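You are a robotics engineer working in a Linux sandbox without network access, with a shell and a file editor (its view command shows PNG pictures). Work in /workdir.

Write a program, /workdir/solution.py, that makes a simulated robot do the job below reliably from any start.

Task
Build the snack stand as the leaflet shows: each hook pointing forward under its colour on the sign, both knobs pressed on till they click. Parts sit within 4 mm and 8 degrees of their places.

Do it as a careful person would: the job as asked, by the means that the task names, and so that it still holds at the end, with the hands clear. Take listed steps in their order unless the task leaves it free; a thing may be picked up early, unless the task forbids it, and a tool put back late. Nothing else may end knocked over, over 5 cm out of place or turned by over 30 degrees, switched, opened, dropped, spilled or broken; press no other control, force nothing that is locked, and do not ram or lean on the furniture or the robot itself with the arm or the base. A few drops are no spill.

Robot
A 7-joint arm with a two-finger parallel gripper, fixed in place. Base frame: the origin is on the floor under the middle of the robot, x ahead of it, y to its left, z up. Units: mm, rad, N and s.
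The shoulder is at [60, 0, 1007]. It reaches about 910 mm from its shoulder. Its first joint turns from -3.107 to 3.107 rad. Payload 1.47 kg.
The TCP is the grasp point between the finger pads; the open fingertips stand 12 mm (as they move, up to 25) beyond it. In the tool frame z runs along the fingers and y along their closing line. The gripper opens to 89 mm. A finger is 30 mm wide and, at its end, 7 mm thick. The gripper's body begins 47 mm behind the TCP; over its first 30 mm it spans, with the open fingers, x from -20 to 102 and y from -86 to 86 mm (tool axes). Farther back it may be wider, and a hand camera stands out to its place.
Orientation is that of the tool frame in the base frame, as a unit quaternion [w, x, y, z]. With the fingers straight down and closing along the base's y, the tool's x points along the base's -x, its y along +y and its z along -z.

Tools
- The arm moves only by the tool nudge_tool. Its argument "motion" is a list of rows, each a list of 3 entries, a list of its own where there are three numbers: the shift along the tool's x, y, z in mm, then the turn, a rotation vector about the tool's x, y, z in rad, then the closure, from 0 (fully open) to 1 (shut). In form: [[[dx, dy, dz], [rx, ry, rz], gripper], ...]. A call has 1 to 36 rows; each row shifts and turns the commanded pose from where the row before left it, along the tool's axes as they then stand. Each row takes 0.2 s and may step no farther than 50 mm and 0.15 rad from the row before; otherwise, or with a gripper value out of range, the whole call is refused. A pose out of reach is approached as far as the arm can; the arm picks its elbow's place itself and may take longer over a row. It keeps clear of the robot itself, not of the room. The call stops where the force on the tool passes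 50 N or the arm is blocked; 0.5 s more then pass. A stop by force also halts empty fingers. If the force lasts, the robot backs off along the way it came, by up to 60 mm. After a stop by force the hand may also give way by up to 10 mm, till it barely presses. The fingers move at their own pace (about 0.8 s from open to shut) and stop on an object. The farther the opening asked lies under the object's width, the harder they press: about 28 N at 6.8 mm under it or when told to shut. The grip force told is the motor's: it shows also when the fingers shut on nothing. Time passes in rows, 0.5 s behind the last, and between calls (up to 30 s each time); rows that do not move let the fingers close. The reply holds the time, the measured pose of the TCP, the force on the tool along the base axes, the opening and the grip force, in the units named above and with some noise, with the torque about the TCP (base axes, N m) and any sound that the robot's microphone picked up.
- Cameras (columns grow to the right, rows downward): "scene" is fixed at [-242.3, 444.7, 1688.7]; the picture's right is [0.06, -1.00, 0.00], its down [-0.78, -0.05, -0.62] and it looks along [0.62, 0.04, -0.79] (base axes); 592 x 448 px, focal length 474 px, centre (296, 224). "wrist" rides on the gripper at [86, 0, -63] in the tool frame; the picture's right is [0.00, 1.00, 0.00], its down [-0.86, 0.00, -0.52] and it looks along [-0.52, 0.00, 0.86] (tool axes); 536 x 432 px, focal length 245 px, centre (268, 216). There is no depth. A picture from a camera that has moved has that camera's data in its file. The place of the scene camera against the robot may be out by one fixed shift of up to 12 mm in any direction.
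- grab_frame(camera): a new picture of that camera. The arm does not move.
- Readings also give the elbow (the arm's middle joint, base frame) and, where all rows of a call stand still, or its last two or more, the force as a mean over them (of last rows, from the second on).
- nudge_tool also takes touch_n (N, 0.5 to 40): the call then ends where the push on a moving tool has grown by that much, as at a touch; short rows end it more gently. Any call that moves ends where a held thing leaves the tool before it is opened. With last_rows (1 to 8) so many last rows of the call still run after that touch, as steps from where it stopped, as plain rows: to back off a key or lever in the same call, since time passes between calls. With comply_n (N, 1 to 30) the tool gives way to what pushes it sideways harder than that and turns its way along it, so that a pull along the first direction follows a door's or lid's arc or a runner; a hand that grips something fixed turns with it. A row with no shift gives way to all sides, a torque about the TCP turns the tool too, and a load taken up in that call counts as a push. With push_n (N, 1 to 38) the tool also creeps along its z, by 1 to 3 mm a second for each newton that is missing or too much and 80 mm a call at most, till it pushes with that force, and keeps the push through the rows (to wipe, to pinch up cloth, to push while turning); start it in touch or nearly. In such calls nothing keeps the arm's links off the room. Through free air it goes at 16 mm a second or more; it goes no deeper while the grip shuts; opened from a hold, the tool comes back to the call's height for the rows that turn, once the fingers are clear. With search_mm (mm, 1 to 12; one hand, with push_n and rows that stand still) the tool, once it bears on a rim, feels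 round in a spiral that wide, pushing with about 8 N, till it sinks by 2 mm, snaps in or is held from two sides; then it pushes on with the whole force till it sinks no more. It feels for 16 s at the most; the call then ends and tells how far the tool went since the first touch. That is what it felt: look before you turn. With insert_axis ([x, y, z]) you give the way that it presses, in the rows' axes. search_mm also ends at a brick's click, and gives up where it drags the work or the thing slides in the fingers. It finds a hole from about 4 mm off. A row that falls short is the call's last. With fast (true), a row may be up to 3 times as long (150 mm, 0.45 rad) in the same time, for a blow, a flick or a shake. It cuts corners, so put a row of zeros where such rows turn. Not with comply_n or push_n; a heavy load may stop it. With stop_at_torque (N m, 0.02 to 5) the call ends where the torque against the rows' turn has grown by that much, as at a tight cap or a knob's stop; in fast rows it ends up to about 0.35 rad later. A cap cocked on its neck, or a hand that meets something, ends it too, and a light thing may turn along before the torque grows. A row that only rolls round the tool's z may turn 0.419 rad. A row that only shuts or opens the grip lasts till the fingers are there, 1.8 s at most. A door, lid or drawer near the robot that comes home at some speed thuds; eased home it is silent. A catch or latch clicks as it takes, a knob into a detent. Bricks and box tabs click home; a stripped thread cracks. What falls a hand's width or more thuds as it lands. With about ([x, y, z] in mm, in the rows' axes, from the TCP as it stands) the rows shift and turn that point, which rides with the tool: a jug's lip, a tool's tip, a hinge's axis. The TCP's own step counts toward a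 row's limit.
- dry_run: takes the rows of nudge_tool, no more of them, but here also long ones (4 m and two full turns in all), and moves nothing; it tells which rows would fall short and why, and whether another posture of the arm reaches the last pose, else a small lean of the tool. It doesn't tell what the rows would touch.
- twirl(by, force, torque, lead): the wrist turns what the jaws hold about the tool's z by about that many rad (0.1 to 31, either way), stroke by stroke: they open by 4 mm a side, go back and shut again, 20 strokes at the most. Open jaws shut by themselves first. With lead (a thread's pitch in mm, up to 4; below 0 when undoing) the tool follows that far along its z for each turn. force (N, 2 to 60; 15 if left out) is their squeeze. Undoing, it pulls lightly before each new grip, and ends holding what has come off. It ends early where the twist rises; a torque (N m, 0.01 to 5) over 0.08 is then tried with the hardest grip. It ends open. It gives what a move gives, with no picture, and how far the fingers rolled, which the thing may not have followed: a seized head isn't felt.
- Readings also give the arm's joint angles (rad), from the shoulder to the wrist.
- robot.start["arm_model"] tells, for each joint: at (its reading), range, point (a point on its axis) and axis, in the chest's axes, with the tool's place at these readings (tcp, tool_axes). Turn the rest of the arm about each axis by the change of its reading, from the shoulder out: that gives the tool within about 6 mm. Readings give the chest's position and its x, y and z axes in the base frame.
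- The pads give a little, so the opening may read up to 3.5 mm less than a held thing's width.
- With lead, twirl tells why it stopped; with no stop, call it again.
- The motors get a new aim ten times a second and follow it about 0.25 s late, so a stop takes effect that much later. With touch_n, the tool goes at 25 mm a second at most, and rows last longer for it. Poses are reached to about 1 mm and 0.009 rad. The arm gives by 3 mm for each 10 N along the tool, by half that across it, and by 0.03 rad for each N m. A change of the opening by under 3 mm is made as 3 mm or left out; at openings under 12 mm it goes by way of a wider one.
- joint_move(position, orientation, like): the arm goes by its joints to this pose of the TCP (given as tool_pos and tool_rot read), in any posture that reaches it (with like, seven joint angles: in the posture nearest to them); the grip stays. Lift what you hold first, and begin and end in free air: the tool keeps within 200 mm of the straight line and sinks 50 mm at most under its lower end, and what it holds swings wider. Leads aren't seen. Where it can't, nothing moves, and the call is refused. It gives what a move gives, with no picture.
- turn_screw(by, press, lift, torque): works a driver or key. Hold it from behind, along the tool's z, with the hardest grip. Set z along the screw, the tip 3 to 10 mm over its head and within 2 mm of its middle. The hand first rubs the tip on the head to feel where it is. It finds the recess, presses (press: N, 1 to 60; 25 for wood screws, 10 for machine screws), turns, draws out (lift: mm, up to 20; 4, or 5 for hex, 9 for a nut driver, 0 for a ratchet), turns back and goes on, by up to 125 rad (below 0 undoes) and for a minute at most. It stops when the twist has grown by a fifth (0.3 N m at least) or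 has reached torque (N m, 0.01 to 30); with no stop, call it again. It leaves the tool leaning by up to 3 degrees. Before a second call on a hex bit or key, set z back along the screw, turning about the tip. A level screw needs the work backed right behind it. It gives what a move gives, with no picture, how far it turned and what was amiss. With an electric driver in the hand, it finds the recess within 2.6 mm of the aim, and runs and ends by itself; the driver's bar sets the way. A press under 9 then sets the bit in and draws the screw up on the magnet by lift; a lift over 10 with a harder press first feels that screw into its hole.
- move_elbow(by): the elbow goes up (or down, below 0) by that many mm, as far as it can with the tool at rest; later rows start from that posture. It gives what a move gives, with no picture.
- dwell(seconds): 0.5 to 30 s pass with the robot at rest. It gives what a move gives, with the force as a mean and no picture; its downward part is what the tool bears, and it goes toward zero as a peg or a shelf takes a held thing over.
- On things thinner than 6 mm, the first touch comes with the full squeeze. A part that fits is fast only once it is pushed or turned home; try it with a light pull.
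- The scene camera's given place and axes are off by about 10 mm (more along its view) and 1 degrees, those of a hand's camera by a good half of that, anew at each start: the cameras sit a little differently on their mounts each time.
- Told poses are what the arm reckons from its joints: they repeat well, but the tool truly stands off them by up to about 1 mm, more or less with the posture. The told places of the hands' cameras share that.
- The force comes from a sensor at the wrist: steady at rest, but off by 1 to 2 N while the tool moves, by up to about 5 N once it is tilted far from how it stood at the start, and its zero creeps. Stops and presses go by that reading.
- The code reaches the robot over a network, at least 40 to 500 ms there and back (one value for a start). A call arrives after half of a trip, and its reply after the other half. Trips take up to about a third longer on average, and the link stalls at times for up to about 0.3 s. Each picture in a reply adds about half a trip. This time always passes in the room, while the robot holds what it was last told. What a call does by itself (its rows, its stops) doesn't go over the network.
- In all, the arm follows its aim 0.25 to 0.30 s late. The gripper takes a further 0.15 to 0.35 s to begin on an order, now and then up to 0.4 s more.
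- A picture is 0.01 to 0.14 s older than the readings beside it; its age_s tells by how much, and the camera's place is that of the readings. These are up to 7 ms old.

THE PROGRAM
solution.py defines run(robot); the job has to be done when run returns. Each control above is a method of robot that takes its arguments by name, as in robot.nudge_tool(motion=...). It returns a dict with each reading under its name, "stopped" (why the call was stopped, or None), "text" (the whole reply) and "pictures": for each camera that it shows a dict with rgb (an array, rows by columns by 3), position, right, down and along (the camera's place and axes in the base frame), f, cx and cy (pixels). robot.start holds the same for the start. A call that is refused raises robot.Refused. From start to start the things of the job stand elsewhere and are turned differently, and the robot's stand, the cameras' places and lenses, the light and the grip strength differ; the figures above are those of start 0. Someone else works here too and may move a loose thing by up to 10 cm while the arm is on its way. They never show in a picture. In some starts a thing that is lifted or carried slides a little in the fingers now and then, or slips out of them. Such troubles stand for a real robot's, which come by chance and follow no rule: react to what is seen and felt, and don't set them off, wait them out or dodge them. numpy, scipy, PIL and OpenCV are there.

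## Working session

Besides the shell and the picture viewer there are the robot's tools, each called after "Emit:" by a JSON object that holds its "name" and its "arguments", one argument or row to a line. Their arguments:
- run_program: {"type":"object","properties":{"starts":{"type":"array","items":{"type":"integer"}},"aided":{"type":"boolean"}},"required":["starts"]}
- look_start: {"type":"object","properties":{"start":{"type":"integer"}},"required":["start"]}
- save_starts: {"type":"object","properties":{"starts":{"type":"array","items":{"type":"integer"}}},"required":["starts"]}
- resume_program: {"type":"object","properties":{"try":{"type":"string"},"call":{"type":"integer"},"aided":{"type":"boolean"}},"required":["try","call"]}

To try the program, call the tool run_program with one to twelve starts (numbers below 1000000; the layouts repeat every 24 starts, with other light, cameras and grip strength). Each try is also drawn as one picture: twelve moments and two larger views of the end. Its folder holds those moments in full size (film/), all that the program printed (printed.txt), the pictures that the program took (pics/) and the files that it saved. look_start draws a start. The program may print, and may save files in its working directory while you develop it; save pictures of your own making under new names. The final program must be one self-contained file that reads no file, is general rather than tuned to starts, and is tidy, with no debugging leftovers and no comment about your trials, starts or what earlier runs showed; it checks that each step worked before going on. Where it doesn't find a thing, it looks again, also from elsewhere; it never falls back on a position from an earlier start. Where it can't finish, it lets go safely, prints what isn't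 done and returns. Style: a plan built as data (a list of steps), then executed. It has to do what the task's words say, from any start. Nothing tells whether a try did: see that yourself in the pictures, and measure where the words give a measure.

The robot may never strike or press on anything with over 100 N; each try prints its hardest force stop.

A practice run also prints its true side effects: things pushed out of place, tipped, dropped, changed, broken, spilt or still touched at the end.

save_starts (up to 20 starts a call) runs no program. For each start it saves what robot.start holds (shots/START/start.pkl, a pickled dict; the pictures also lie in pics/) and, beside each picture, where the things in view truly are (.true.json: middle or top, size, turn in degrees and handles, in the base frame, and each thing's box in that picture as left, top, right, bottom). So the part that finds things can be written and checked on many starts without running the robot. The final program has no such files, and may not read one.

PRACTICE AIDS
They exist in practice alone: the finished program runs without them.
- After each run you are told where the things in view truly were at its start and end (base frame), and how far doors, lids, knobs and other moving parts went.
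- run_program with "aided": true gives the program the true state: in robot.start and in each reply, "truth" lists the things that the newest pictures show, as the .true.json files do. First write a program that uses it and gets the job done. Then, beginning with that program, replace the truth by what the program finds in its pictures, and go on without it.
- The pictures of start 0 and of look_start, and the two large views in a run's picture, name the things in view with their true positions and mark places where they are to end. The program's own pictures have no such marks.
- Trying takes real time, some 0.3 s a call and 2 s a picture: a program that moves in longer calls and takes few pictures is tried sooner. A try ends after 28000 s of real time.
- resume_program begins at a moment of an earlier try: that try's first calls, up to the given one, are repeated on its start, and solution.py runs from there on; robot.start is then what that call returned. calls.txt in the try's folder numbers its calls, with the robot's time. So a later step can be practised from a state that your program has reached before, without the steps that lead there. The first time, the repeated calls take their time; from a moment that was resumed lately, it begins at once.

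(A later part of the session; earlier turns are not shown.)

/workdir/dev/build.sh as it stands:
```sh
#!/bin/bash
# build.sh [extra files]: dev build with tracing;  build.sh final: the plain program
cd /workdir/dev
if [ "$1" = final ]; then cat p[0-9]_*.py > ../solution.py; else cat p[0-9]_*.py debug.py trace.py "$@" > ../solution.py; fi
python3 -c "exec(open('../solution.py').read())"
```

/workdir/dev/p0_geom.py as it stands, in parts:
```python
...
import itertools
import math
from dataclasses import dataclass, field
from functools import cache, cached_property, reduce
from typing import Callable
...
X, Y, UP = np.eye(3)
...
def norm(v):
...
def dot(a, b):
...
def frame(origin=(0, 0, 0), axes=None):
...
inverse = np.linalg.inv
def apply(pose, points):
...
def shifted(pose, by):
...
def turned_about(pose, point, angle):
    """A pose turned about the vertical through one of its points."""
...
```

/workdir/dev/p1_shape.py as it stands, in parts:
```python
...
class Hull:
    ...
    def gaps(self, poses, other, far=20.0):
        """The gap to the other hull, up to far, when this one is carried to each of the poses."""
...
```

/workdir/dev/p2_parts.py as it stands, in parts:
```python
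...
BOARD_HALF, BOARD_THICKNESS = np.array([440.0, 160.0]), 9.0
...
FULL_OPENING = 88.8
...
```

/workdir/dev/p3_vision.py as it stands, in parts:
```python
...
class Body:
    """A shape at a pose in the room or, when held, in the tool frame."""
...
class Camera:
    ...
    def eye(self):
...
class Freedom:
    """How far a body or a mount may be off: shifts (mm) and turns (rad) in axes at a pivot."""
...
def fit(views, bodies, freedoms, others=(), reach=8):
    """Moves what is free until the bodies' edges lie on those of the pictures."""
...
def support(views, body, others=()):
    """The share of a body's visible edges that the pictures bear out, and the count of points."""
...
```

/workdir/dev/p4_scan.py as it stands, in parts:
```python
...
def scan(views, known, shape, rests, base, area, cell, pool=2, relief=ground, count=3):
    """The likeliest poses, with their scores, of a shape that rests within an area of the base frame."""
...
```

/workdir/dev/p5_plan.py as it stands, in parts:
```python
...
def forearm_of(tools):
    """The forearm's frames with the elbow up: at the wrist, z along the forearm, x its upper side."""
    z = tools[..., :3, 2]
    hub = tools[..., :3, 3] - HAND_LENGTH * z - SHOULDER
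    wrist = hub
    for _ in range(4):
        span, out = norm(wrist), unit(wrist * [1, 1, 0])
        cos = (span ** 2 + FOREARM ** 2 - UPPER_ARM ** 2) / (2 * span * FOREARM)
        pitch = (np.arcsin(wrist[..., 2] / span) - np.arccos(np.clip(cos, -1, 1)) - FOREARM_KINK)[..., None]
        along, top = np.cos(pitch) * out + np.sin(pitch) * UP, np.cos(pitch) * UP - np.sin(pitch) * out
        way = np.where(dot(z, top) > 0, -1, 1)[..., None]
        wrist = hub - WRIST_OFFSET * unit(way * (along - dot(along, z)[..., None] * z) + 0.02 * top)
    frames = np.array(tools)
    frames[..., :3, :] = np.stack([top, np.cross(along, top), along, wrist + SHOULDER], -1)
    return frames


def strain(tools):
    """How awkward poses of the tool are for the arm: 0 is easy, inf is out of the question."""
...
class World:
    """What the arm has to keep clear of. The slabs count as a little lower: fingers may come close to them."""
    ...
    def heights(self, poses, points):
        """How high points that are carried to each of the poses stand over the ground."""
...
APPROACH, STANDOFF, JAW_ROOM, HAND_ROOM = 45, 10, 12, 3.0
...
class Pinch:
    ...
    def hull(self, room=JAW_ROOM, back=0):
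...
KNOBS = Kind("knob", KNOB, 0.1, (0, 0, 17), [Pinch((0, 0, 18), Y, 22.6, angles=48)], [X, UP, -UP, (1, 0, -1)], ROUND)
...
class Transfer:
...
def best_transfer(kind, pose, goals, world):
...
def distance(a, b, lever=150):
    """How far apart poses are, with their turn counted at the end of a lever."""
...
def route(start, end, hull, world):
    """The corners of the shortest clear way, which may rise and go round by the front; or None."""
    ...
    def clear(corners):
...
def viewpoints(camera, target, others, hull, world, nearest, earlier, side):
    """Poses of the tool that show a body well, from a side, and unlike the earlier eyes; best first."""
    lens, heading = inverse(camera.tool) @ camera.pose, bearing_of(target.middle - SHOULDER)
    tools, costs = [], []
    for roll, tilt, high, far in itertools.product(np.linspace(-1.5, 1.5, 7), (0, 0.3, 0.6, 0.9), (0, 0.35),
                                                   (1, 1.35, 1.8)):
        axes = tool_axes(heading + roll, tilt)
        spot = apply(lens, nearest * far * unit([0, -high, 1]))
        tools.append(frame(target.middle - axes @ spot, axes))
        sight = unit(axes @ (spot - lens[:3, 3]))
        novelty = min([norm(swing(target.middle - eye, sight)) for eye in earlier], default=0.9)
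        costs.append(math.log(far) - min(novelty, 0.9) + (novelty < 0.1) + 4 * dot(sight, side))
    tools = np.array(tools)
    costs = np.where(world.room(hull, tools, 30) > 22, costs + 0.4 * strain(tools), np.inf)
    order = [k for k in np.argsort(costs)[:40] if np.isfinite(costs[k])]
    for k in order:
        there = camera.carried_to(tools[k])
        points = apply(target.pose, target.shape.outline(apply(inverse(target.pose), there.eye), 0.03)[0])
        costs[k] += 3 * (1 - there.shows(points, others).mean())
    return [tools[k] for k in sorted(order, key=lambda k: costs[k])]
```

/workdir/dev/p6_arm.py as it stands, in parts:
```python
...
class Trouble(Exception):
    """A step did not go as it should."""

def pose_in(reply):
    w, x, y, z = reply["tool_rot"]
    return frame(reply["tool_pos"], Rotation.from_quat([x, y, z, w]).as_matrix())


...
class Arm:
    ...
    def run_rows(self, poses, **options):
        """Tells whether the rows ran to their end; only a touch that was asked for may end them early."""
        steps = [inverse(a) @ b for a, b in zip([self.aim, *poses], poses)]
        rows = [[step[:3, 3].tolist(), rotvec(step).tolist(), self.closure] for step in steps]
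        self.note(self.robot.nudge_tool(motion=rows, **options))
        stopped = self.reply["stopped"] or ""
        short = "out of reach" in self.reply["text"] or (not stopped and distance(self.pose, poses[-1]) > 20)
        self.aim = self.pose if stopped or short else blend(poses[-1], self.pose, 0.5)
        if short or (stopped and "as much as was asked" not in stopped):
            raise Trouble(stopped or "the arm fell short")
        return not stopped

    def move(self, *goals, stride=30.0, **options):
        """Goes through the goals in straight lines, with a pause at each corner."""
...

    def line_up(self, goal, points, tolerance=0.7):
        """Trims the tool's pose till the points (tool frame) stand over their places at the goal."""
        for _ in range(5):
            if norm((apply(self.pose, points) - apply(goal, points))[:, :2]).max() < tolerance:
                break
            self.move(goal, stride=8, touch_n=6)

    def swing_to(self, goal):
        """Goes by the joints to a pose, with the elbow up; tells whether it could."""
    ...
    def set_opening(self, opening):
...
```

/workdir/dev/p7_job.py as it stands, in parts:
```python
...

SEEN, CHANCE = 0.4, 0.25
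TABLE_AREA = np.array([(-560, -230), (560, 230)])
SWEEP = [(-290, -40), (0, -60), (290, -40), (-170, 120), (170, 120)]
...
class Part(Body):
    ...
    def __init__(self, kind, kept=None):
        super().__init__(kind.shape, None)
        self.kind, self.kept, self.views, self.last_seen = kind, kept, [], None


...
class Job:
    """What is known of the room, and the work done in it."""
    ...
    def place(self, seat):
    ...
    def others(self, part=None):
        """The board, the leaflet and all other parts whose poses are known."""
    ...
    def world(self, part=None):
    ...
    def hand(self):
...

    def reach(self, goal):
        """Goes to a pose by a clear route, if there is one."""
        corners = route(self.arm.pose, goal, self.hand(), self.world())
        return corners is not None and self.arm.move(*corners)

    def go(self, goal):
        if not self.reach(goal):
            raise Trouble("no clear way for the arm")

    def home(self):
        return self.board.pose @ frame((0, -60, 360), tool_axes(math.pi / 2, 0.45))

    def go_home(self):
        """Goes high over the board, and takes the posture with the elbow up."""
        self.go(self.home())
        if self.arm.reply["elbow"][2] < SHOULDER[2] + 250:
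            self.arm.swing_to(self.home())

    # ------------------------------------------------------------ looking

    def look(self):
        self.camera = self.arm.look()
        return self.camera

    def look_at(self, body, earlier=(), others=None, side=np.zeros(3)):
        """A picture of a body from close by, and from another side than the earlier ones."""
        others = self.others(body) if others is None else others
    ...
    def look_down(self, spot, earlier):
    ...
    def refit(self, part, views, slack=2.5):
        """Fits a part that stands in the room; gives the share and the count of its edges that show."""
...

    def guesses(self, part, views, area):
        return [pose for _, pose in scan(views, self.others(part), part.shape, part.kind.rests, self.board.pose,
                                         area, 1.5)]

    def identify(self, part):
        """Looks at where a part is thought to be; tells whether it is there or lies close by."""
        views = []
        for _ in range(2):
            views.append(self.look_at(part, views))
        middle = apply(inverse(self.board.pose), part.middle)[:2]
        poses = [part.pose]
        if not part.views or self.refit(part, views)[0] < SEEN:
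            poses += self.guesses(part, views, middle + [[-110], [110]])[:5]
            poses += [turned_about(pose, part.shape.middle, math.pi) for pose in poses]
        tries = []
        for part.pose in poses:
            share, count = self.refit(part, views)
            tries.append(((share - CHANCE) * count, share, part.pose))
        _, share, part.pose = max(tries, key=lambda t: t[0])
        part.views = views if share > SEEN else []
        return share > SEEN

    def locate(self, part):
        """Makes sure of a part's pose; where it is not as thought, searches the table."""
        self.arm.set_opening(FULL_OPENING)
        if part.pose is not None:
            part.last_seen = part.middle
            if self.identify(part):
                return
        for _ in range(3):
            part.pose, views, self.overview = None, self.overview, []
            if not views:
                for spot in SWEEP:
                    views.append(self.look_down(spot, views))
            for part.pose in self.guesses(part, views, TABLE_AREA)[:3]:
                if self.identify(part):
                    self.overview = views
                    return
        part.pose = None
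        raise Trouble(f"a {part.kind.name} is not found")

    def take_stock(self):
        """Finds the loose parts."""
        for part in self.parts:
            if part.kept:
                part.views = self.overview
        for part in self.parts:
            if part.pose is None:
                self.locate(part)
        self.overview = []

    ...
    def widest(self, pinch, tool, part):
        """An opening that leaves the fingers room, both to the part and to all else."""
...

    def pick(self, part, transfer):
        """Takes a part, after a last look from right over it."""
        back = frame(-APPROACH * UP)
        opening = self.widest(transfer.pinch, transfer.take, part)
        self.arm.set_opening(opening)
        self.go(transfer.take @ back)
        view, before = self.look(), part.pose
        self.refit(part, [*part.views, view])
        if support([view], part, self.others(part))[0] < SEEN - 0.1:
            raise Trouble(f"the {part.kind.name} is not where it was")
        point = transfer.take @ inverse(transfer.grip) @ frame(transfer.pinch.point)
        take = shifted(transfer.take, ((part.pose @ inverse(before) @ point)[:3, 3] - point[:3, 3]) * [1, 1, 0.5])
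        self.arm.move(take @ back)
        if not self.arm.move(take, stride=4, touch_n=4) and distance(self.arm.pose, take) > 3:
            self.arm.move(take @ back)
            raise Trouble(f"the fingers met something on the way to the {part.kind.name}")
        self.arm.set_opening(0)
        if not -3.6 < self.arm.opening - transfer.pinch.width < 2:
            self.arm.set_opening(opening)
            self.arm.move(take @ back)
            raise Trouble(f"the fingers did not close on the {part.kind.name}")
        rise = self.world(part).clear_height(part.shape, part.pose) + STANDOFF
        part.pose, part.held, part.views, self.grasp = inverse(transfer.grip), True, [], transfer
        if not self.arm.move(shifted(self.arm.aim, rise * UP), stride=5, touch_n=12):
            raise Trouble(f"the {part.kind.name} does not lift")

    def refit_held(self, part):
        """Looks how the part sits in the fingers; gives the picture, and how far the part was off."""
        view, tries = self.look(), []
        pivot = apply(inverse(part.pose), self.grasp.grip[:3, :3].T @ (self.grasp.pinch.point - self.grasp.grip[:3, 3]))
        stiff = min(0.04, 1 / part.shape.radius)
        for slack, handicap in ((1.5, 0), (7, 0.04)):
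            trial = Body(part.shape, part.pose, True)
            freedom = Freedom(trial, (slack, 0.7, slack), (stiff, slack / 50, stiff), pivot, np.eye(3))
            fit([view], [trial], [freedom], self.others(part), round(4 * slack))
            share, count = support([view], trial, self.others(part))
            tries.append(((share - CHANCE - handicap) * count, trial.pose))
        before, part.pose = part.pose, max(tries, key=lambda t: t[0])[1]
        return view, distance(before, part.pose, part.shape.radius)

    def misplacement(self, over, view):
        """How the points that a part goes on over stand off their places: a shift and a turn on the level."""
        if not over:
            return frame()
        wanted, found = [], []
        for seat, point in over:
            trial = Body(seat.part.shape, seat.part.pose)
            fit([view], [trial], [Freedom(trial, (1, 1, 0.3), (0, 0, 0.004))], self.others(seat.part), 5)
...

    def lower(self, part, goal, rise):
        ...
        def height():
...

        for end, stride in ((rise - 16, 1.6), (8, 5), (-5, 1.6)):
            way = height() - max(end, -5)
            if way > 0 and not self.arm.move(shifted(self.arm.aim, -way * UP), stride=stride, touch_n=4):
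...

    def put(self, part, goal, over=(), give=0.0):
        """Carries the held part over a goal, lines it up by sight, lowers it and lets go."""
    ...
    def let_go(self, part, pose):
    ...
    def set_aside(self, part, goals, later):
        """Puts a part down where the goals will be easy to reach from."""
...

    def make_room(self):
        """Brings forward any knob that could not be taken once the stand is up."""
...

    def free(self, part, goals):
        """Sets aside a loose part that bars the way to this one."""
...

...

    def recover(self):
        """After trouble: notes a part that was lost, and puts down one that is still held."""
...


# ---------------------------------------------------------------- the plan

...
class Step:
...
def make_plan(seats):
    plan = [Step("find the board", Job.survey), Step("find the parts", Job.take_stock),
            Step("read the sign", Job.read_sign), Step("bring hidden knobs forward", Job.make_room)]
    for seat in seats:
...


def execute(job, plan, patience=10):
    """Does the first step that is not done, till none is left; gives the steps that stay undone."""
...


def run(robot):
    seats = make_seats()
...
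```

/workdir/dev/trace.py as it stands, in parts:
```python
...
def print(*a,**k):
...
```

View /workdir/v/m.png

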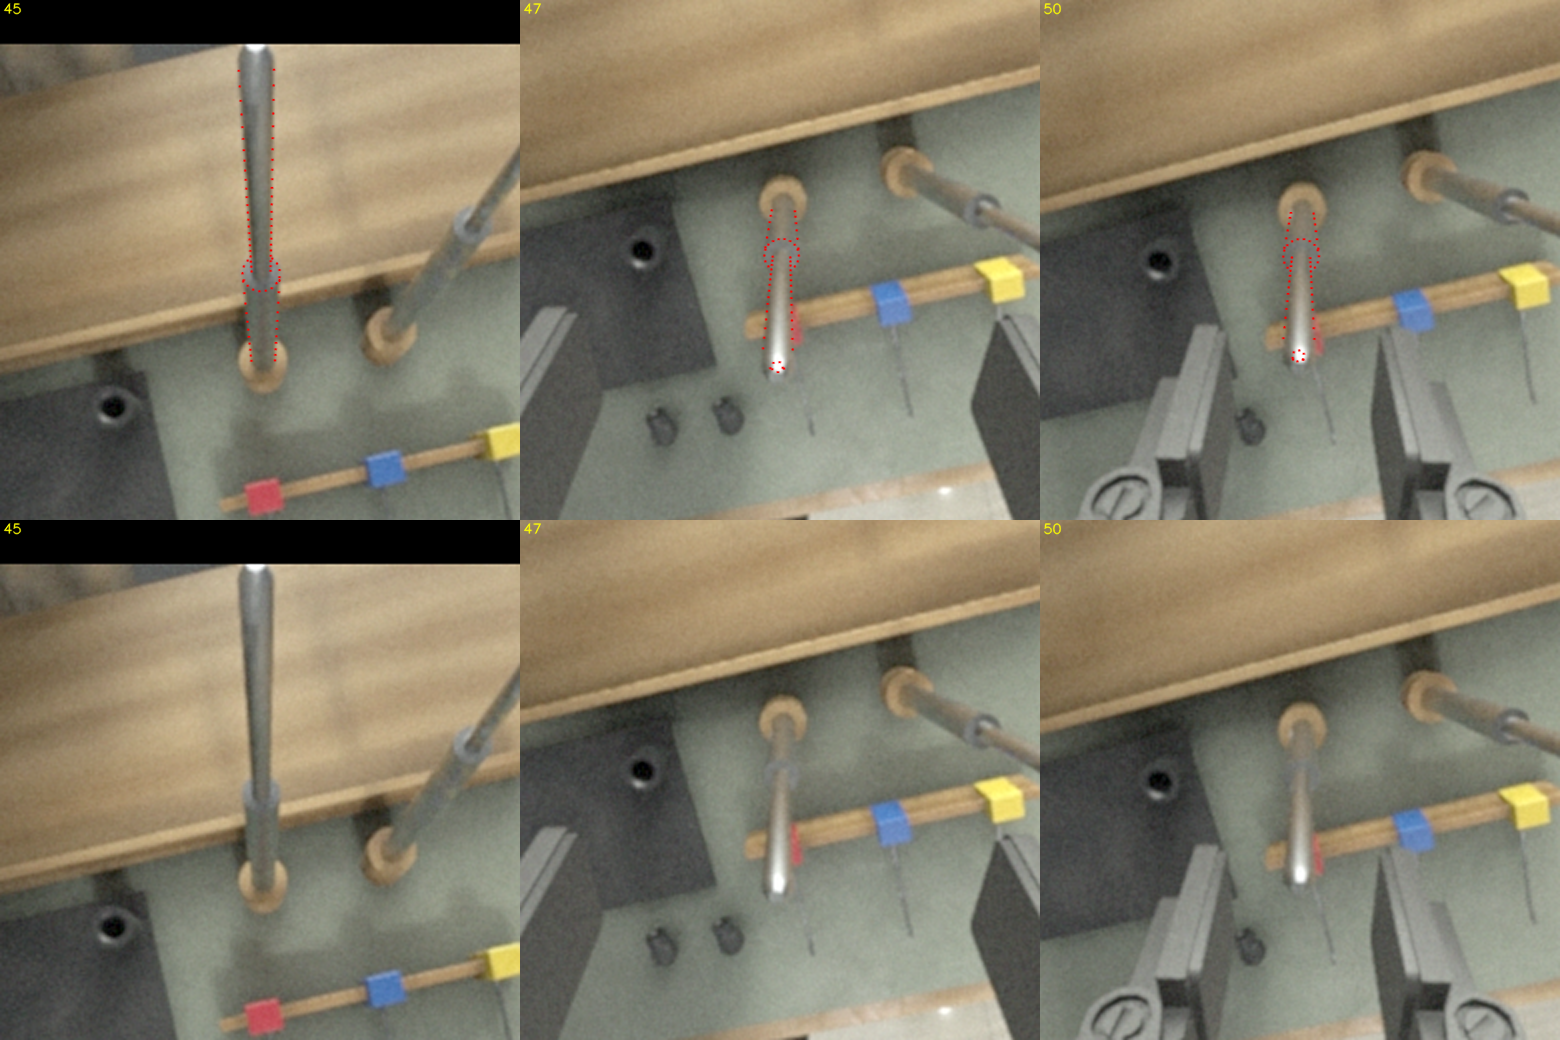

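```bash
cd /workdir/dev; python3 - <<'E'
s=open('p7_job.py').read()
def sub(a,b,new):
    global s
    i=s.index(a); j=s.index(b,i)
    s=s[:i]+new+s[j:]
s=s.replace('''SEEN, CHANCE = 0.4, 0.25
TABLE_AREA = np.array([(-560, -230), (560, 230)])''','''SURE, SEEN, FAINT, CHANCE = 0.5, 0.4, 0.28, 0.22
TABLE_AREA = np.array([(-560, -190), (560, 260)])''')
s=s.replace("self.kind, self.kept, self.views, self.last_seen = kind, kept, [], None","self.kind, self.kept, self.views = kind, kept, []")
sub("    def reach(self, goal):","    def go(self, goal):",'''    def reach(self, goal):
        """Goes to a pose by a clear route; tells whether it got there."""
        for _ in range(3):
            corners = route(self.arm.pose, goal, self.hand(), self.world())
            with suppress(FellShort):
                return corners is not None and self.arm.move(*corners)
        return False

''')
sub("        if self.arm.reply[\"elbow\"][2]","    # ------------------------------------------------------------ looking",'''        if np.abs(self.arm.reply["joint angles"][2:5:2]).max() > 0.7:
            self.arm.swing_to(self.home())

''')
sub("    def guesses(self","    def take_stock",'''    def guesses(self, part, views, area):
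        """Poses within an area where the views suggest a part, and where there is room for it."""
        found = scan(views, self.others(part), part.shape, part.kind.rests, self.board.pose, area, 1.5, count=4)
        return [pose for _, pose in found if part.shape.hull.gaps(pose, self.world(part).things)[0] > -5]

    def likeliest(self, part, views, poses, handicap=0.0):
        """Fits a part from each pose and keeps the best, the first being favoured; gives its support."""
        tries = []
        for part.pose in poses:
            share, count = self.refit(part, views)
            tries.append(((share - CHANCE - handicap * bool(tries)) * count, share, part.pose))
        _, share, part.pose = max(tries, key=lambda t: t[0])
        return share

    def identify(self, part):
        """Looks at where a part is thought to be; tells whether it is there or lies close by."""
        thought, expected, views = part.pose, bool(part.views), []
        area = apply(inverse(self.board.pose), part.middle)[:2] + [[-110], [110]]
        for _ in range(2):
            views.append(self.look_at(part, views))
            views.append(self.look_at(part, views))
            share = self.likeliest(part, views, [thought])
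            if share < SURE or not expected:
                poses = [thought, *self.guesses(part, views, area)[:5]]
                poses += [turned_about(pose, part.shape.middle, math.pi) for pose in poses]
                share = self.likeliest(part, views, poses, 0.08 * expected)
            if share > SEEN or (share < FAINT and not expected):
                break
        stayed = expected and norm(part.middle - apply(thought, part.shape.middle)) < 6
        part.views = views if share > (FAINT if stayed else SEEN) else []
        return bool(part.views)

    def locate(self, part):
        """Makes sure of a part's pose; where it is not as thought, searches the table."""
        self.arm.set_opening(FULL_OPENING)
        if part.pose is not None and self.identify(part):
            return
        tried = []
        for _ in range(3):
            part.pose, views, self.overview = None, self.overview, []
            if not views:
                self.go_home()
                for spot in SWEEP:
                    views.append(self.look_down(spot, views))
            fresh = (pose for pose in self.guesses(part, views, TABLE_AREA)
                     if all(norm((pose - other)[:3, 3]) > 40 for other in tried))
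            for part.pose in itertools.islice(fresh, 3):
                tried.append(part.pose)
                if self.identify(part):
                    self.overview = views
                    return
        part.pose = None
        raise Missing(f"a {part.kind.name} is not found")

''')
sub("    def pick(self","        point = transfer.take",'''    def approach(self, part, tool):
        """Goes to a pose close to a part, and makes sure that the part has not been moved meanwhile."""
        self.go(tool)
        before, view = part.middle, self.look()
        self.refit(part, [*part.views, view])
        if support([view], part, self.others(part))[0] < FAINT:
            if not self.identify(part) or norm(part.middle - before) > 5:
                raise Trouble(f"the {part.kind.name} is not where it was")
            self.go(tool)

    def pick(self, part, transfer):
        """Takes a part, and lifts it clear."""
        back, before = frame(-APPROACH * UP), part.pose
        opening = self.widest(transfer.pinch, transfer.take, part)
        self.arm.set_opening(opening)
        self.approach(part, transfer.take @ back)
''')
sub("    def refit_held(self","    def misplacement",'''    def refit_held(self, part):
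        """Looks how the part sits in the fingers; gives the picture, and how far the part was off."""
        view, tries, taken = self.look(), [], inverse(self.grasp.grip)
        stiff = min(0.04, 1 / part.shape.radius)
        for start, slack, handicap in ((taken, 1, 0), (part.pose, 1, 0.02), (part.pose, 7, 0.05)):
            trial = Body(part.shape, start, True)
            pivot = apply(inverse(start) @ taken, self.grasp.pinch.point)
            freedom = Freedom(trial, (slack, 0.6, 0.7 * slack), (stiff, slack / 45, stiff), pivot, np.eye(3))
            fit([view], [trial], [freedom], self.others(part), 5 + 3 * slack)
            share, count = support([view], trial, self.others(part))
            tries.append(((share - CHANCE - handicap) * count, trial.pose))
        before, part.pose = part.pose, max(tries, key=lambda t: t[0])[1]
        return view, distance(before, part.pose, part.shape.radius)

''')
s=s.replace("for end, stride in ((rise - 16, 1.6), (8, 5), (-5, 1.6)):\n            way = height() - max(end, -5)","for end, stride in ((max(rise - 16, 8), 1.6), (8, 5), (-9, 1.6)):\n            way = height() - end")
sub("    def make_room(self","    def free(self",'''    def secure_knobs(self):
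        """Brings in any knob that might roll off the board, or could not be taken once the stand is up."""
        stand = [Body(seat.part.shape, self.place(seat)) for seat in self.seats if seat.part.kind is not KNOBS]
        later = World(self.board.pose, [self.leaflet, *stand])
        for seat in self.seats[len(stand):]:
            part, goals = seat.part, self.place(seat) @ KNOBS.twins
            inside = (np.abs(apply(inverse(self.board.pose), part.middle)[:2]) < BOARD_HALF - 22).all()
            if not inside or best_transfer(KNOBS, part.pose, goals, later).goal is None:
                self.set_aside(part, goals, later)

''')
sub("    def recover(self","# ---------------------------------------------------------------- the plan",'''    def regroup(self):
        """Gets ready for a step: puts back a part that is still held, and goes home."""
        part = self.held
        if part and self.arm.opening < self.grasp.pinch.width - 3.6:
            self.lose(part)
        elif part:
            self.put(part, self.grasp.take @ inverse(self.grasp.grip))
        if self.arm.lens is not None:
            self.go_home()
        for part in self.parts:
            if part.fallen:
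                self.locate(part)
                part.fallen = False

    def lose(self, part):
        """Takes a part that left the fingers to be back in place if it was over one, else on the ground below."""
        pose = self.arm.pose @ part.pose
        places = [self.grasp.take @ inverse(self.grasp.grip), self.grasp.goal]
        below = shifted(pose, -self.world().heights(pose, part.shape.corners).min() * UP)
        part.pose = next((place for place in places if norm((place - pose)[:2, 3]) < 6), below)
        part.held, part.fallen, self.overview = False, True, []

    def leave(self):
        """Ends with empty fingers and the hand clear; what cannot be put back is set down where it is."""
        with suppress(Trouble):
            self.regroup()
        with suppress(Trouble):
            if part := self.held:
                self.arm.move(shifted(self.arm.aim, -400 * UP), stride=5, touch_n=4)
                self.let_go(part, self.arm.pose @ part.pose)
            if self.arm.lens is not None:
                self.go_home()


''')
s=s.replace("self.kind, self.kept, self.views = kind, kept, []","self.kind, self.kept, self.views, self.fallen = kind, kept, [], False")
s=s.replace('''Step("read the sign", Job.read_sign), Step("bring hidden knobs forward", Job.make_room)]''','''Step("secure the knobs", Job.secure_knobs), Step("read the sign", Job.read_sign)]''')
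sub("def execute(","def run(",'''def execute(job, plan, patience=12):
    """Does the first step that is not done, till none is left; gives the steps that stay undone."""
    done = []
    while (todo := [step for step in plan if step not in done]) and patience > 0:
        step = todo[0]
        try:
            job.regroup()
            step.act(job, *[step.seat] * bool(step.seat))
            done.append(step)
        except Trouble as trouble:
            print(f"{step.what}: {trouble}")
            patience -= 7 if isinstance(trouble, Missing) else 1
        done = [step for step in done if not step.seat or step.seat.filled]
    job.leave()
    return todo


''')
open('p7_job.py','w').write(s)

s=open('p6_arm.py').read()
s=s.replace('''def pose_in(reply):''','''class FellShort(Trouble):
    """The arm could not take a pose."""


class Missing(Trouble):
    """A search of the whole table was in vain."""


def pose_in(reply):''')
s=s.replace('''        if short or (stopped and "as much as was asked" not in stopped):
            raise Trouble(stopped or "the arm fell short")
''','''        if stopped and "as much as was asked" not in stopped:
            raise Trouble(stopped)
        if short:
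            raise FellShort("the arm fell short")
''')
s=s.replace("def line_up(self, goal, points, tolerance=0.7):","def line_up(self, goal, points, tolerance=0.8):").replace("for _ in range(5):\n            if norm((apply","for _ in range(4):\n            if norm((apply")
open('p6_arm.py','w').write(s)
s=open('p0_geom.py').read()
s=s.replace("import math\n","import math\nfrom contextlib import suppress\n")
open('p0_geom.py','w').write(s)
s=open('p5_plan.py').read()
s=s.replace("costs + 0.4 * strain(tools), np.inf)","costs + strain(tools), np.inf)")
s=s.replace("4 * dot(sight, side)","3 * dot(sight, side)")
open('p5_plan.py','w').write(s)
E
./build.sh
```

```text
(no output)
```

Emit:
{"name": "run_program", "arguments": {
  "starts": [2,0],
  "aided": true
}}

```text
start 2: the program ran to its end; ended at 637 s after 296 calls; force stops 0; side effects: none; picture: runs/011_start2/film.png
truly, at the start (base frame, mm): stand post middle [545.0, -300.0, 880.0], turned -90.0 degrees; stand post middle [545.0, -390.0, 880.0], turned -90.0 degrees; packet hook middle [409.0, -440.0, 778.0], turned -90.0 degrees; packet hook middle [409.0, -280.0, 778.0], turned -90.0 degrees; packet hook middle [409.0, -360.0, 778.0], turned -90.0 degrees; hook rail middle [312.0, 268.0, 760.0], turned 94.0 degrees; snack sign middle [495.0, 225.0, 784.0], turned -90.0 degrees; end knob middle [311.0, 2.0, 760.0], turned 5.0 degrees; end knob middle [276.0, -258.0, 760.0], turned 148.0 degrees; grey work board middle [435.0, -70.0, 761.0], turned -90.0 degrees; stand foot middle [492.0, -70.0, 768.0], turned -90.0 degrees
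truly, at the end (base frame, mm): stand post middle [535.0, 55.0, 886.0], turned 15.0 degrees; stand post middle [535.0, -195.0, 886.0], turned -75.0 degrees; packet hook middle [489.0, 6.0, 932.0], turned -90.0 degrees; packet hook middle [489.0, -72.0, 933.0], turned -90.0 degrees; packet hook middle [489.0, -149.0, 932.0], turned -90.0 degrees; hook rail middle [535.0, -71.0, 926.0], turned -90.0 degrees; snack sign middle [534.0, -70.0, 972.0], turned -90.0 degrees; end knob middle [311.0, 0.0, 761.0], turned -84.0 degrees; end knob middle [333.0, -70.0, 763.0], turned 15.0 degrees; grey work board middle [435.0, -70.0, 761.0], turned -90.0 degrees; stand foot middle [492.0, -70.0, 768.0], turned -90.0 degrees
truly, parts that move: left curtain slides from 0 (shut) to 806 (open) mm: 644.6 at the start, 644.6 to 644.6 on the way, 644.6 at the end
fit the left knob: no clear way for the arm
fit the left knob: no clear way for the arm
fit the left knob: no clear way for the arm
fit the left knob: no clear way for the arm
fit the left knob: no clear way for the arm
fit the left knob: no clear way for the arm
fit the left knob: no clear way for the arm
fit the left knob: no clear way for the arm
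fit the left knob: no clear way for the arm
fit the left knob: no clear way for the arm
fit the left knob: no clear way for the arm
fit the left knob: no clear way for the arm
not done: fit the left knob, press the left knob on, fit the right knob, press the right knob on, check the stand

start 0: the program ran to its end; ended at 904 s after 410 calls; force stops 0; side effects: none; picture: runs/011_start0/film.png
truly, at the start (base frame, mm): stand post middle [633.0, 350.0, 880.0], turned -45.0 degrees; stand post middle [696.0, 287.0, 880.0], turned -45.0 degrees; packet hook middle [636.0, 155.0, 778.0], turned -45.0 degrees; packet hook middle [523.0, 268.0, 778.0], turned -45.0 degrees; packet hook middle [579.0, 212.0, 778.0], turned -45.0 degrees; hook rail middle [127.0, 655.0, 760.0], turned 147.0 degrees; snack sign middle [226.0, 686.0, 784.0], turned -45.0 degrees; end knob middle [414.0, 334.0, 760.0], turned 53.0 degrees; end knob middle [453.0, 292.0, 760.0], turned 58.0 degrees
truly, at the end (base frame, mm): stand post middle [375.0, 594.0, 886.0], turned -20.0 degrees; stand post middle [551.0, 418.0, 886.0], turned -32.0 degrees; packet hook middle [374.0, 529.0, 931.0], turned -45.0 degrees; packet hook middle [430.0, 473.0, 931.0], turned -45.0 degrees; packet hook middle [486.0, 417.0, 931.0], turned -45.0 degrees; hook rail middle [463.0, 506.0, 926.0], turned 135.0 degrees; snack sign middle [463.0, 506.0, 972.0], turned -45.0 degrees; end knob middle [412.0, 336.0, 761.0], turned 143.0 degrees; end knob middle [380.0, 507.0, 767.0], turned -6.0 degrees; grey work board middle [392.0, 435.0, 761.0], turned -45.0 degrees; stand foot middle [433.0, 476.0, 768.0], turned -45.0 degrees
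truly, parts that move: left curtain slides from 0 (shut) to 806 (open) mm: 644.6 at the start, 644.6 to 644.6 on the way, 644.6 at the end
fit the left post: no clear way for the arm
press the left knob on: the arm fell short
press the left knob on: the arm fell short
press the left knob on: the arm fell short
press the left knob on: the arm fell short
press the left knob on: the arm fell short
press the left knob on: the arm fell short
press the left knob on: the arm fell short
press the left knob on: the arm fell short
press the left knob on: the arm fell short
press the left knob on: the arm fell short
press the left knob on: the arm fell short
not done: press the left knob on, fit the right knob, press the right knob on, check the stand
```

```bash
cd /workdir; cat > dev/tr.sh <<'E'
#!/bin/bash
# tr.sh run pattern n : trace lines from the first match of pattern on, compact
grep -v "refit\|picture" /workdir/runs/$1/trace.txt | sed -n "/$2/,\$p" | head -${3:-40} | sed -e 's/ M=\[[^]]*\]//' -e "s/{'touch_n': \([0-9.]*\)}/T\1/" -e 's/, /,/g' -e 's/  */ /g' | cut -c1-${4:-210}
E
chmod +x dev/tr.sh; dev/tr.sh 011_start2 "PICK knob" 24; echo ...; dev/tr.sh 011_start2 "install left knob" 16; echo; dev/tr.sh 011_start0 "install left knob" 60 300
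```

```text
PICK knob cost 5.2 (0,0,18) spot [-7.0,0.0,18.0] tilt 1.20 -> 0.39 goal [0.0,-100.0,3.0] [0,0,1571]
 #44 nudge1 t=136.5 p=[276.9,-251.5,834.2] F=[0.3,0.1,-0.3] o=50.8/0.0 q=[-0.5,-0.2,-0.4,2.7,-0.2,0.7,1.6] ez=1303
 #45 nudge21 t=142.4 p=[220.6,-235.8,788.4] F=[0.2,0.4,0.0] o=50.8/0.0 q=[-0.1,-1.3,-2.5,2.7,-2.6,-0.2,0.5] ez=1037
 #47 nudge1 t=143.5 p=[221.1,-236.9,789.3] F=[0.3,0.6,-0.3] o=50.8/0.0 q=[-0.1,-1.3,-2.5,2.7,-2.6,-0.2,0.5] ez=1038
 #48 nudge12 T4 t=146.6 p=[259.2,-252.1,773.2] F=[0.2,0.5,-0.1] o=50.8/0.0 q=[-0.1,-1.5,-2.5,2.7,-2.6,-0.0,0.5] ez=977
 #49 nudge1 t=148.6 p=[259.2,-252.1,773.2] F=[0.1,0.4,-0.1] o=22.8/28.5 q=[-0.1,-1.5,-2.5,2.7,-2.6,-0.0,0.5] ez=977
 #50 nudge3 T12 t=149.8 p=[259.2,-252.0,787.4] F=[0.3,0.4,-0.5] o=22.8/28.0 q=[-0.1,-1.5,-2.4,2.7,-2.6,-0.0,0.5] ez=988
 #51 nudge29 t=156.3 p=[348.5,-70.6,793.2] F=[0.5,-0.2,-0.7] o=22.8/27.7 q=[1.6,-0.3,-1.8,2.5,-0.4,1.0,0.1] ez=1286
HELD knob off 1.1 vs grip [ 0.61 -0.1 0.16] [ 3.89 -31.96 -0.75] 0.55/79 | est-true [-0.9,0.4,-1.1] true [1.0,-100.0,27.0] yaw 14.0 tilt 1
 #53 nudge1 t=157.5 p=[347.5,-71.5,794.7] F=[0.5,-0.1,-0.5] o=22.8/27.8 q=[1.5,-0.2,-1.7,2.5,-0.4,1.0,0.1] ez=1291
HELD knob off 0.4 vs grip [ 1.11 -0.1 0.03] [ 3.96 -47.72 1.99] 0.56/81 | est-true [-0.1,0.3,-0.1] true [1.0,-100.0,27.0] yaw 14.0 tilt 1
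 #55 nudge3 T4 t=159.0 p=[347.0,-70.8,785.0] F=[0.7,-0.1,-0.5] o=22.8/28.4 q=[1.5,-0.3,-1.8,2.6,-0.4,0.9,0.1] ez=1288
 #56 nudge6 T4 t=160.5 p=[346.9,-70.7,781.6] F=[0.7,0.2,-0.1] o=22.8/27.2 q=[1.6,-0.3,-1.8,2.6,-0.4,0.9,0.1] ez=1287 stopped in row 4: TOUCH
LOWERED left -3.0 of 0 [-0.1,-99.9,0.0] [2,3,1570]
 #57 nudge1 t=161.8 p=[346.9,-70.7,781.6] F=[0.8,-0.1,-0.3] o=50.8/0.0 q=[1.6,-0.3,-1.8,2.6,-0.4,0.9,0.1] ez=1287
 #58 nudge4 t=163.4 p=[362.9,-70.8,824.5] F=[0.5,0.1,-0.6] o=50.8/0.1 q=[1.3,-0.2,-1.5,2.5,-0.3,1.1,0.1] ez=1294
 #59 nudge10 t=166.2 p=[374.1,-70.5,1109.0] F=[0.5,-0.1,-0.4] o=50.8/0.1 q=[0.6,-1.1,-0.5,2.5,-0.6,1.3,0.3] ez=1179
 #60 nudge1 t=167.7 p=[374.0,-70.4,1108.1] F=[0.1,0.2,-0.2] o=88.8/0.0 q=[0.6,-1.1,-0.5,2.5,-0.6,1.3,0.3] ez=1179
 #61 nudge16 t=171.7 p=[503.4,269.0,941.9] F=[0.5,-0.1,-0.3] o=88.8/0.0 q=[1.4,0.3,-0.9,1.9,0.3,1.1,-1.1] ez=1279
 #63 nudge26 t=178.0 p=[513.2,182.3,941.1] F=[0.3,0.0,-0.5] o=88.8/0.0 q=[1.7,0.5,-1.5,2.0,0.5,1.1,1.0] ez=1267
IDENT sign True [-294.9,59.5,-0.3] [-5,-4,2] [0.68,0.64] | est-true [0.0,-0.3,-0.6] true [-295.0,60.0,35.0] yaw -90.0 tilt 0
 #65 nudge14 t=182.4 p=[197.4,225.3,1027.9] F=[0.4,0.1,-0.5] o=88.8/0.1 q=[1.6,-0.9,0.1,2.8,-0.8,1.5,1.9] ez=1235
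HUES [None,None,None,0.81,0.09,-2.39,None,None,None]
 #67 nudge12 t=185.7 p=[375.6,-71.7,1108.7] F=[0.5,0.2,-0.3] o=88.8/0.0 q=[1.5,-1.6,-0.5,2.4,-1.1,2.0,0.8] ez=1045
...
===== install left knob cpu 53
 #278 nudge14 t=607.5 p=[339.2,-77.1,838.9] F=[0.7,0.6,-1.6] o=88.5/0.1 q=[0.4,-0.5,-0.7,2.8,-0.5,0.8,-1.2] ez=1282
 #280 nudge33 t=615.2 p=[329.0,-67.7,839.1] F=[0.4,0.7,-1.6] o=88.5/0.1 q=[-0.2,-0.5,-0.1,2.9,-0.1,0.7,1.1] ez=1293
IDENT knob True [0.2,-101.1,-0.9] [-22,14,1564] [0.37,0.48] | est-true [0.1,-0.9,-1.2] true [0.0,-100.0,14.0] yaw 14.0 tilt 0
PICK knob cost 0.8 (0,0,18) spot [0.0,0.0,15.0] tilt 0.15 -> 0.13 goal [-125.0,100.0,257.5] [0,0,1702]
 #282 nudge1 t=618.1 p=[328.9,-67.6,839.4] F=[0.4,0.4,-1.6] o=50.5/0.1 q=[-0.2,-0.5,-0.1,2.9,-0.1,0.7,1.1] ez=1293
 #283 nudge10 t=621.0 p=[344.9,-71.9,825.3] F=[0.3,0.5,-1.5] o=50.5/0.0 q=[0.0,-0.2,-0.3,2.7,-0.1,0.8,0.1] ez=1304
 #285 nudge1 t=622.1 p=[344.0,-72.8,825.1] F=[0.3,0.4,-1.5] o=50.5/0.1 q=[0.0,-0.2,-0.3,2.7,-0.1,0.8,0.1] ez=1304
 #286 nudge12 T4 t=625.2 p=[337.6,-70.9,781.3] F=[0.6,0.5,-1.7] o=50.5/0.0 q=[0.0,-0.1,-0.3,2.8,-0.1,0.6,0.1] ez=1304
 #287 nudge1 t=626.6 p=[337.5,-70.9,781.2] F=[0.7,0.7,-1.7] o=22.5/27.6 q=[0.0,-0.1,-0.3,2.8,-0.1,0.6,0.1] ez=1304
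 #288 nudge3 T12 t=627.9 p=[337.4,-70.9,795.0] F=[0.4,0.4,-1.7] o=22.5/27.9 q=[0.0,-0.2,-0.3,2.8,-0.1,0.7,0.1] ez=1304
fit the left knob: no clear way for the arm
 #289 nudge1 t=629.6 p=[336.6,-71.8,794.6] F=[0.5,0.3,-1.5] o=22.5/28.2 q=[0.0,-0.2,-0.3,2.8,-0.1,0.7,0.1] ez=1304
HELD knob off 1.7 vs grip [ 0.1 -0.53 -1.49] [-7. 5.72 1.18] 0.49/89 | est-true [-0.1,0.6,0.3] true [1.0,-101.0,28.0] yaw 15.0 tilt 1
 #291 nudge1 t=630.8 p=[336.0,-71.5,793.9] F=[0.3,0.2,-1.9] o=22.5/28.1 q=[0.0,-0.2,-0.3,2.8,-0.1,0.7,0.1] ez=1304
HELD knob off 0.6 vs grip [ 0.57 -0.64 -1.9 ] [-9.68 3.62 3.11] 0.51/90 | est-true [0.7,1.7,0.6] true [0.0,-102.0,27.0] yaw 15.0 tilt 1

===== install left knob cpu 44
 #296 nudge10 t=568.8 p=[404.1,284.0,838.4] F=[0.6,-0.9,0.3] o=88.7/0.0 q=[1.6,0.2,-0.9,2.3,0.2,0.7,0.4] ez=1288
 #298 nudge26 t=575.4 p=[453.7,292.4,820.2] F=[0.7,-0.3,-0.1] o=88.7/0.0 q=[1.2,0.3,-0.6,2.1,0.3,0.7,-1.7] ez=1270
IDENT knob True [142.5,-44.6,10.6] [1362,-1077,1382] [0.52,0.46] | est-true [0.2,-1.6,-1.4] true [145.0,-57.0,12.0] yaw -32.0 tilt 90
PICK knob cost 3.4 (0,0,18) spot [-7.0,0.0,18.0] tilt 0.11 -> 1.44 goal [-125.0,100.0,257.5] [0,0,-1309]
 #300 nudge1 t=577.4 p=[453.5,292.3,820.2] F=[0.5,-0.5,0.1] o=50.8/0.1 q=[1.2,0.3,-0.6,2.1,0.3,0.7,-1.7] ez=1270
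 #301 nudge36 t=585.4 p=[441.5,271.7,821.3] F=[0.8,-0.6,-0.2] o=50.8/0.0 q=[1.7,0.4,-1.1,2.3,0.6,0.7,1.3] ez=1268
 #302 nudge10 t=588.1 p=[445.0,274.7,821.9] F=[0.4,-0.4,0.0] o=50.8/0.0 q=[1.8,0.5,-1.2,2.3,0.9,0.8,2.1] ez=1249
 #304 nudge1 t=589.5 p=[446.1,275.6,821.8] F=[0.5,-0.4,0.0] o=50.8/0.1 q=[1.8,0.5,-1.2,2.2,0.9,0.8,2.1] ez=1248
 #305 nudge12 T4 t=592.6 p=[448.1,280.1,777.9] F=[0.6,-0.6,0.1] o=50.8/0.0 q=[1.7,0.6,-1.1,2.2,1.0,0.7,2.1] ez=1230
 #306 nudge1 t=594.2 p=[447.9,280.2,777.9] F=[0.5,-0.4,0.2] o=22.3/27.6 q=[1.7,0.6,-1.1,2.2,1.0,0.7,2.1] ez=1230
 #307 nudge3 T12 t=595.7 p=[448.3,279.9,789.4] F=[0.5,-0.6,0.0] o=22.3/28.3 q=[1.7,0.6,-1.1,2.2,0.9,0.7,2.1] ez=1235
 #308 nudge36 t=604.3 p=[315.0,493.5,1043.6] F=[0.7,-1.8,-1.7] o=22.3/28.4 q=[1.5,0.1,-0.4,2.6,0.1,-0.8,0.3] ez=1296
 #309 nudge6 t=606.3 p=[332.2,543.6,1059.2] F=[0.7,-1.9,-1.7] o=22.3/28.3 q=[1.5,0.3,-0.4,2.4,0.1,-0.9,0.1] ez=1278
HELD knob off 1.4 vs grip [ 0.29 1.14 -0.52] [ 3.41 -13.39 15.48] 0.51/80 | est-true [1.0,-1.8,0.3] true [-124.0,52.0,297.0] yaw -131.0 tilt 1
 #311 nudge2 t=608.7 p=[365.5,579.7,1059.9] F=[0.7,-1.6,-1.8] o=22.3/27.6 q=[1.4,0.4,-0.4,2.2,0.0,-0.9,0.1] ez=1260
HELD knob off 0.2 vs grip [ 0.25 0.97 -0.53] [ 5.07 -11.95 8.53] 0.48/80 | est-true [1.6,-1.8,0.3] true [-127.0,101.0,298.0] yaw -131.0 tilt 1
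MISPLACED [[0.5,-0.1]]
 #313 nudge3 T4 t=610.5 p=[365.8,579.8,1049.2] F=[0.8,-1.8,-2.0] o=22.3/27.7 q=[1.4,0.4,-0.4,2.2,0.0,-0.9,0.1] ez=1256
 #314 nudge6 T4 t=612.4 p=[366.5,579.8,1041.0] F=[0.7,-1.8,-1.8] o=22.3/28.2 q=[1.4,0.4,-0.4,2.2,0.0,-0.9,0.1] ez=1252
 #315 nudge1 T4 t=613.3 p=[366.5,579.7,1041.4] F=[0.8,-1.8,-1.8] o=22.3/27.5 q=[1.4,0.4,-0.4,2.2,0.0,-0.9,0.1] ez=1252
 #316 nudge11 T4 t=615.4 p=[366.3,579.9,1036.3] F=[1.1,-2.0,-1.0] o=22.3/28.0 q=[1.4,0.5,-0.4,2.2,0.0,-1.0,0.1] ez=1249 stopped in row 7: TOUCH
LOWERED left 3.6 of 16 [-124.8,100.1,261.1] [0,8,-1313]
 #317 nudge1 t=617.0 p=[366.3,579.8,1036.4] F=[0.8,-1.9,-1.6] o=50.4/0.0 q=[1.4,0.4,-0.4,2.2,0.0,-0.9,0.1] ez=1250
 #318 nudge4 t=619.3 p=[344.7,541.0,1041.9] F=[0.9,-1.9,-1.7] o=50.4/0.0 q=[1.4,0.3,-0.4,2.4,0.1,-1.0,0.1] ez=1269
 #319 nudge1 t=621.0 p=[344.7,541.0,1041.9] F=[0.9,-1.9,-1.6] o=88.4/0.2 q=[1.4,0.3,-0.4,2.4,0.1,-1.0,0.1] ez=1268
 #320 nudge12 t=625.2 p=[344.2,532.1,1081.8] F=[0.4,-0.7,-0.3] o=88.4/0.1 q=[2.1,0.4,-1.2,1.6,0.5,1.2,-0.3] ez=1268
 #322 nudge2 t=627.0 p=[367.3,576.1,1077.6] F=[0.7,-0.6,-0.2] o=88.4/0.2 q=[1.8,0.6,-1.1,1.3,0.6,1.2,-0.3] ez=1237
 #324 nudge3 t=629.7 p=[337.2,517.8,1062.3] F=[0.3,-0.7,-0.5] o=88.4/0.1 q=[2.8,0.2,-1.7,2.0,0.4,0.6,-0.3] ez=1295
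 #326 nudge12 t=633.8 p=[290.2,585.6,1063.5] F=[1.0,-1.0,-0.2] o=88.4/0.1 q=[2.1,0.6,-1.1,1.4,-0.1,1.1,1.2] ez=1239
IDENT knob True [-125.3,99.4,260.4] [-49,11,38] [0.34,0.33,0.39,0.4] | est-true [0.2,-1.0,0.2] true [-125.0,101.0,274.0] yaw -131.0 tilt 0
 #328 nudge9 t=638.2 p=[350.7,391.3,1108.5] F=[0.6,-0.7,-0.4] o=88.4/0.1 q=[2.2,-0.7,-0.9,2.1,-0.8,1.1,0.7] ez=1259
 #329 joint0 t=640.4 p=[350.3,391.5,1108.3] F=[0.6,-0.6,-0.6] o=88.4/0.0 q=[1.1,-0.3,-0.2,2.1,-0.2,0.9,0.3] ez=1302
===== press left knob cpu 48
 #330 nudge1 t=642.6 p=[350.4,391.2,1108.7] F=[0.6,-0.6,-0.5] o=0.0/21.2 q=[1.2,-0.3,-0.2,2.1,-0.2,0.9,0.3] ez=1302
 #331 nudge7 t=645.6 p=[375.7,594.3,1086.4] F=[0.4,-0.6,-0.5] o=0.0/21.3 q=[1.2,0.3,-0.1,1.5,0.0,0.8,-0.0] ez=1271
 #332 nudge4 T4 t=647.2 p=[375.8,593.8,1071.6] F=[0.5,-0.8,-0.5] o=0.0/21.0 q=[1.2,0.3,-0.1,1.5,0.0,0.8,-0.0] ez=1271
 #333 nudge32 {'touch_n': np.float64(15.5)} t=653.9 p=[376.0,593.7,1065.7] F=[0.5,-0.5,1.3] o=0.0/22.2 q=[1.2,0.3,-0.1,1.6,0.0,0.8,-0.0] ez=1272 stopped in row 30: TOUCH
 #334 nudge32 {'touch_n': np.float64(26.7)} t=661.0 p=[376.0,594.2,1064.2] F=[0.8,-1.0,23.6] o=0.0/22.0 q=[1.2,0.3,-0.1,1.6,0.0,0.7,-0.0] ez=1273
press the left knob on: the arm fell short
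 #335 nudge7 t=664.0 p=[350.9,393.9,1090.1] F=[0.7,-0.5,-0.4] o=0.0/21.1 q=[1.1,-0.3,-0.1,2.1,-0.1,0.9,0.3] ez=1303 heard: thud
 #336 nudge1 t=664.9 p=[350.0,392.1,1109.0] F=[0.8,-1.0,-0.2] o=0.0/21.2 q=[1.1,-0.3,-0.1,2.1,-0.1,0.9,0.3] ez=1302
===== press left knob cpu 48
 #337 nudge7 t=667.4 p=[376.7,594.6,1086.5] F=[0.5,-0.9,-0.9] o=0.0/21.1 q=[1.2,0.3,-0.1,1.5,0.0,0.8,-0.0] ez=1271
 #338 nudge1 T6 t=668.4 p=[375.6,594.4,1086.2] F=[0.7,-0.5,-0.7] o=0.0/21.4 q=[1.2,0.3,-0.1,1.5,0.0,0.8,-0.0] ez=1272
 #339 nudge4 T4 t=669.9 p=[376.0,593.8,1070.9] F=[0.6,-0.5,-0.9] o=0.0/20.7 q=[1.2,0.3,-0.1,1.6,0.0,0.8,-0.0] ez=1271
 #340 nudge32 {'touch_n': np.float64(15.9)} t=677.0 p=[375.2,593.3,1046.3] F=[0.7,-0.6,1.0] o=0.0/21.2 q=[1.2,0.3,-0.1,1.6,0.0,0.7,-0.0] ez=1271
 #341 nudge32 {'touch_n': np.float64(27.0)} t=684.2 p=[376.4,594.6,1042.2] F=[-1.2,-3.6,23.6] o=0.0/20.9 q=[1.2,0.3,-0.1,1.7,0.0,0.7,-0.0] ez=1272
press the left knob on: the arm fell short
 #342 nudge8 t=686.8 p=[349.7,392.8,1093.5] F=[0.6,-0.7,-0.5] o=0.0/20.9 q=[1.1,-0.3,-0.2,2.1,-0.2,0.9,0.3] ez=1303
 #343 nudge1 t=687.8 p=[349.9,392.9,1109.1] F=[0.2,-0.6,-0.6] o=0.0/21.4 q=[1.1,-0.3,-0.1,2.1,-0.2,0.9,0.3] ez=1302
===== press left knob cpu 48
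 #344 nudge7 t=690.8 p=[376.5,593.1,1086.6] F=[0.5,-0.7,-1.0] o=0.0/21.1 q=[1.1,0.3,-0.1,1.5,0.0,0.8,-0.0] ez=1272
 #345 nudge1 T6 t=691.8 p=[376.4,594.3,1085.2] F=[0.6,-0.8,-0.7] o=0.0/21.2 q=[1.1,0.3,-0.1,1.5,0.0,0.8,-0.0] ez=1271
 #346 nudge1 T6 t=693.5 p=[375.7,593.8,1084.9] F=[0.4,-0.8,-0.9] o=0.0/21.1 q=[1.2,0.3,-0.1,1.5,0.0,0.8,-0.0] ez=1272
 #347 nudge3 T4 t=694.8 p=[375.5,595.0,1070.4] F=[0.7,-1.0,-0.5] o=0.0/21.5 q=[1.1,0.3,-0.1,1.5,0.0,0.8,-0.0] ez=1271
 #348 nudge32 {'touch_n': np.float64(15.5)} t=702.0 p=[375.5,594.3,1046.3] F=[0.7,-0.9,1.8] o=0.0/22.3 q=[1.1,0.3,-0.1,1.6,0.0,0.7,-0.0] ez=1270
 #349 nudge32 {'touch_n': np.float64(26.2)} t=709.1 p=[376.5,596.2,1045.8] F=[1.0,-1.0,23.9] o=0.0/22.1 q=[1.1,0.3,-0.1,1.6,0.0,0.7,-0.0] ez=1271
press the left knob on: the arm fell short
 #350 nudge8 t=711.5 p=[348.8,392.7,1089.5] F=[0.7,-0.6,-0.9] o=0.0/21.2 q=[1.2,-0.3,-0.2,2.1,-0.2,0.9,0.3] ez=1303
```

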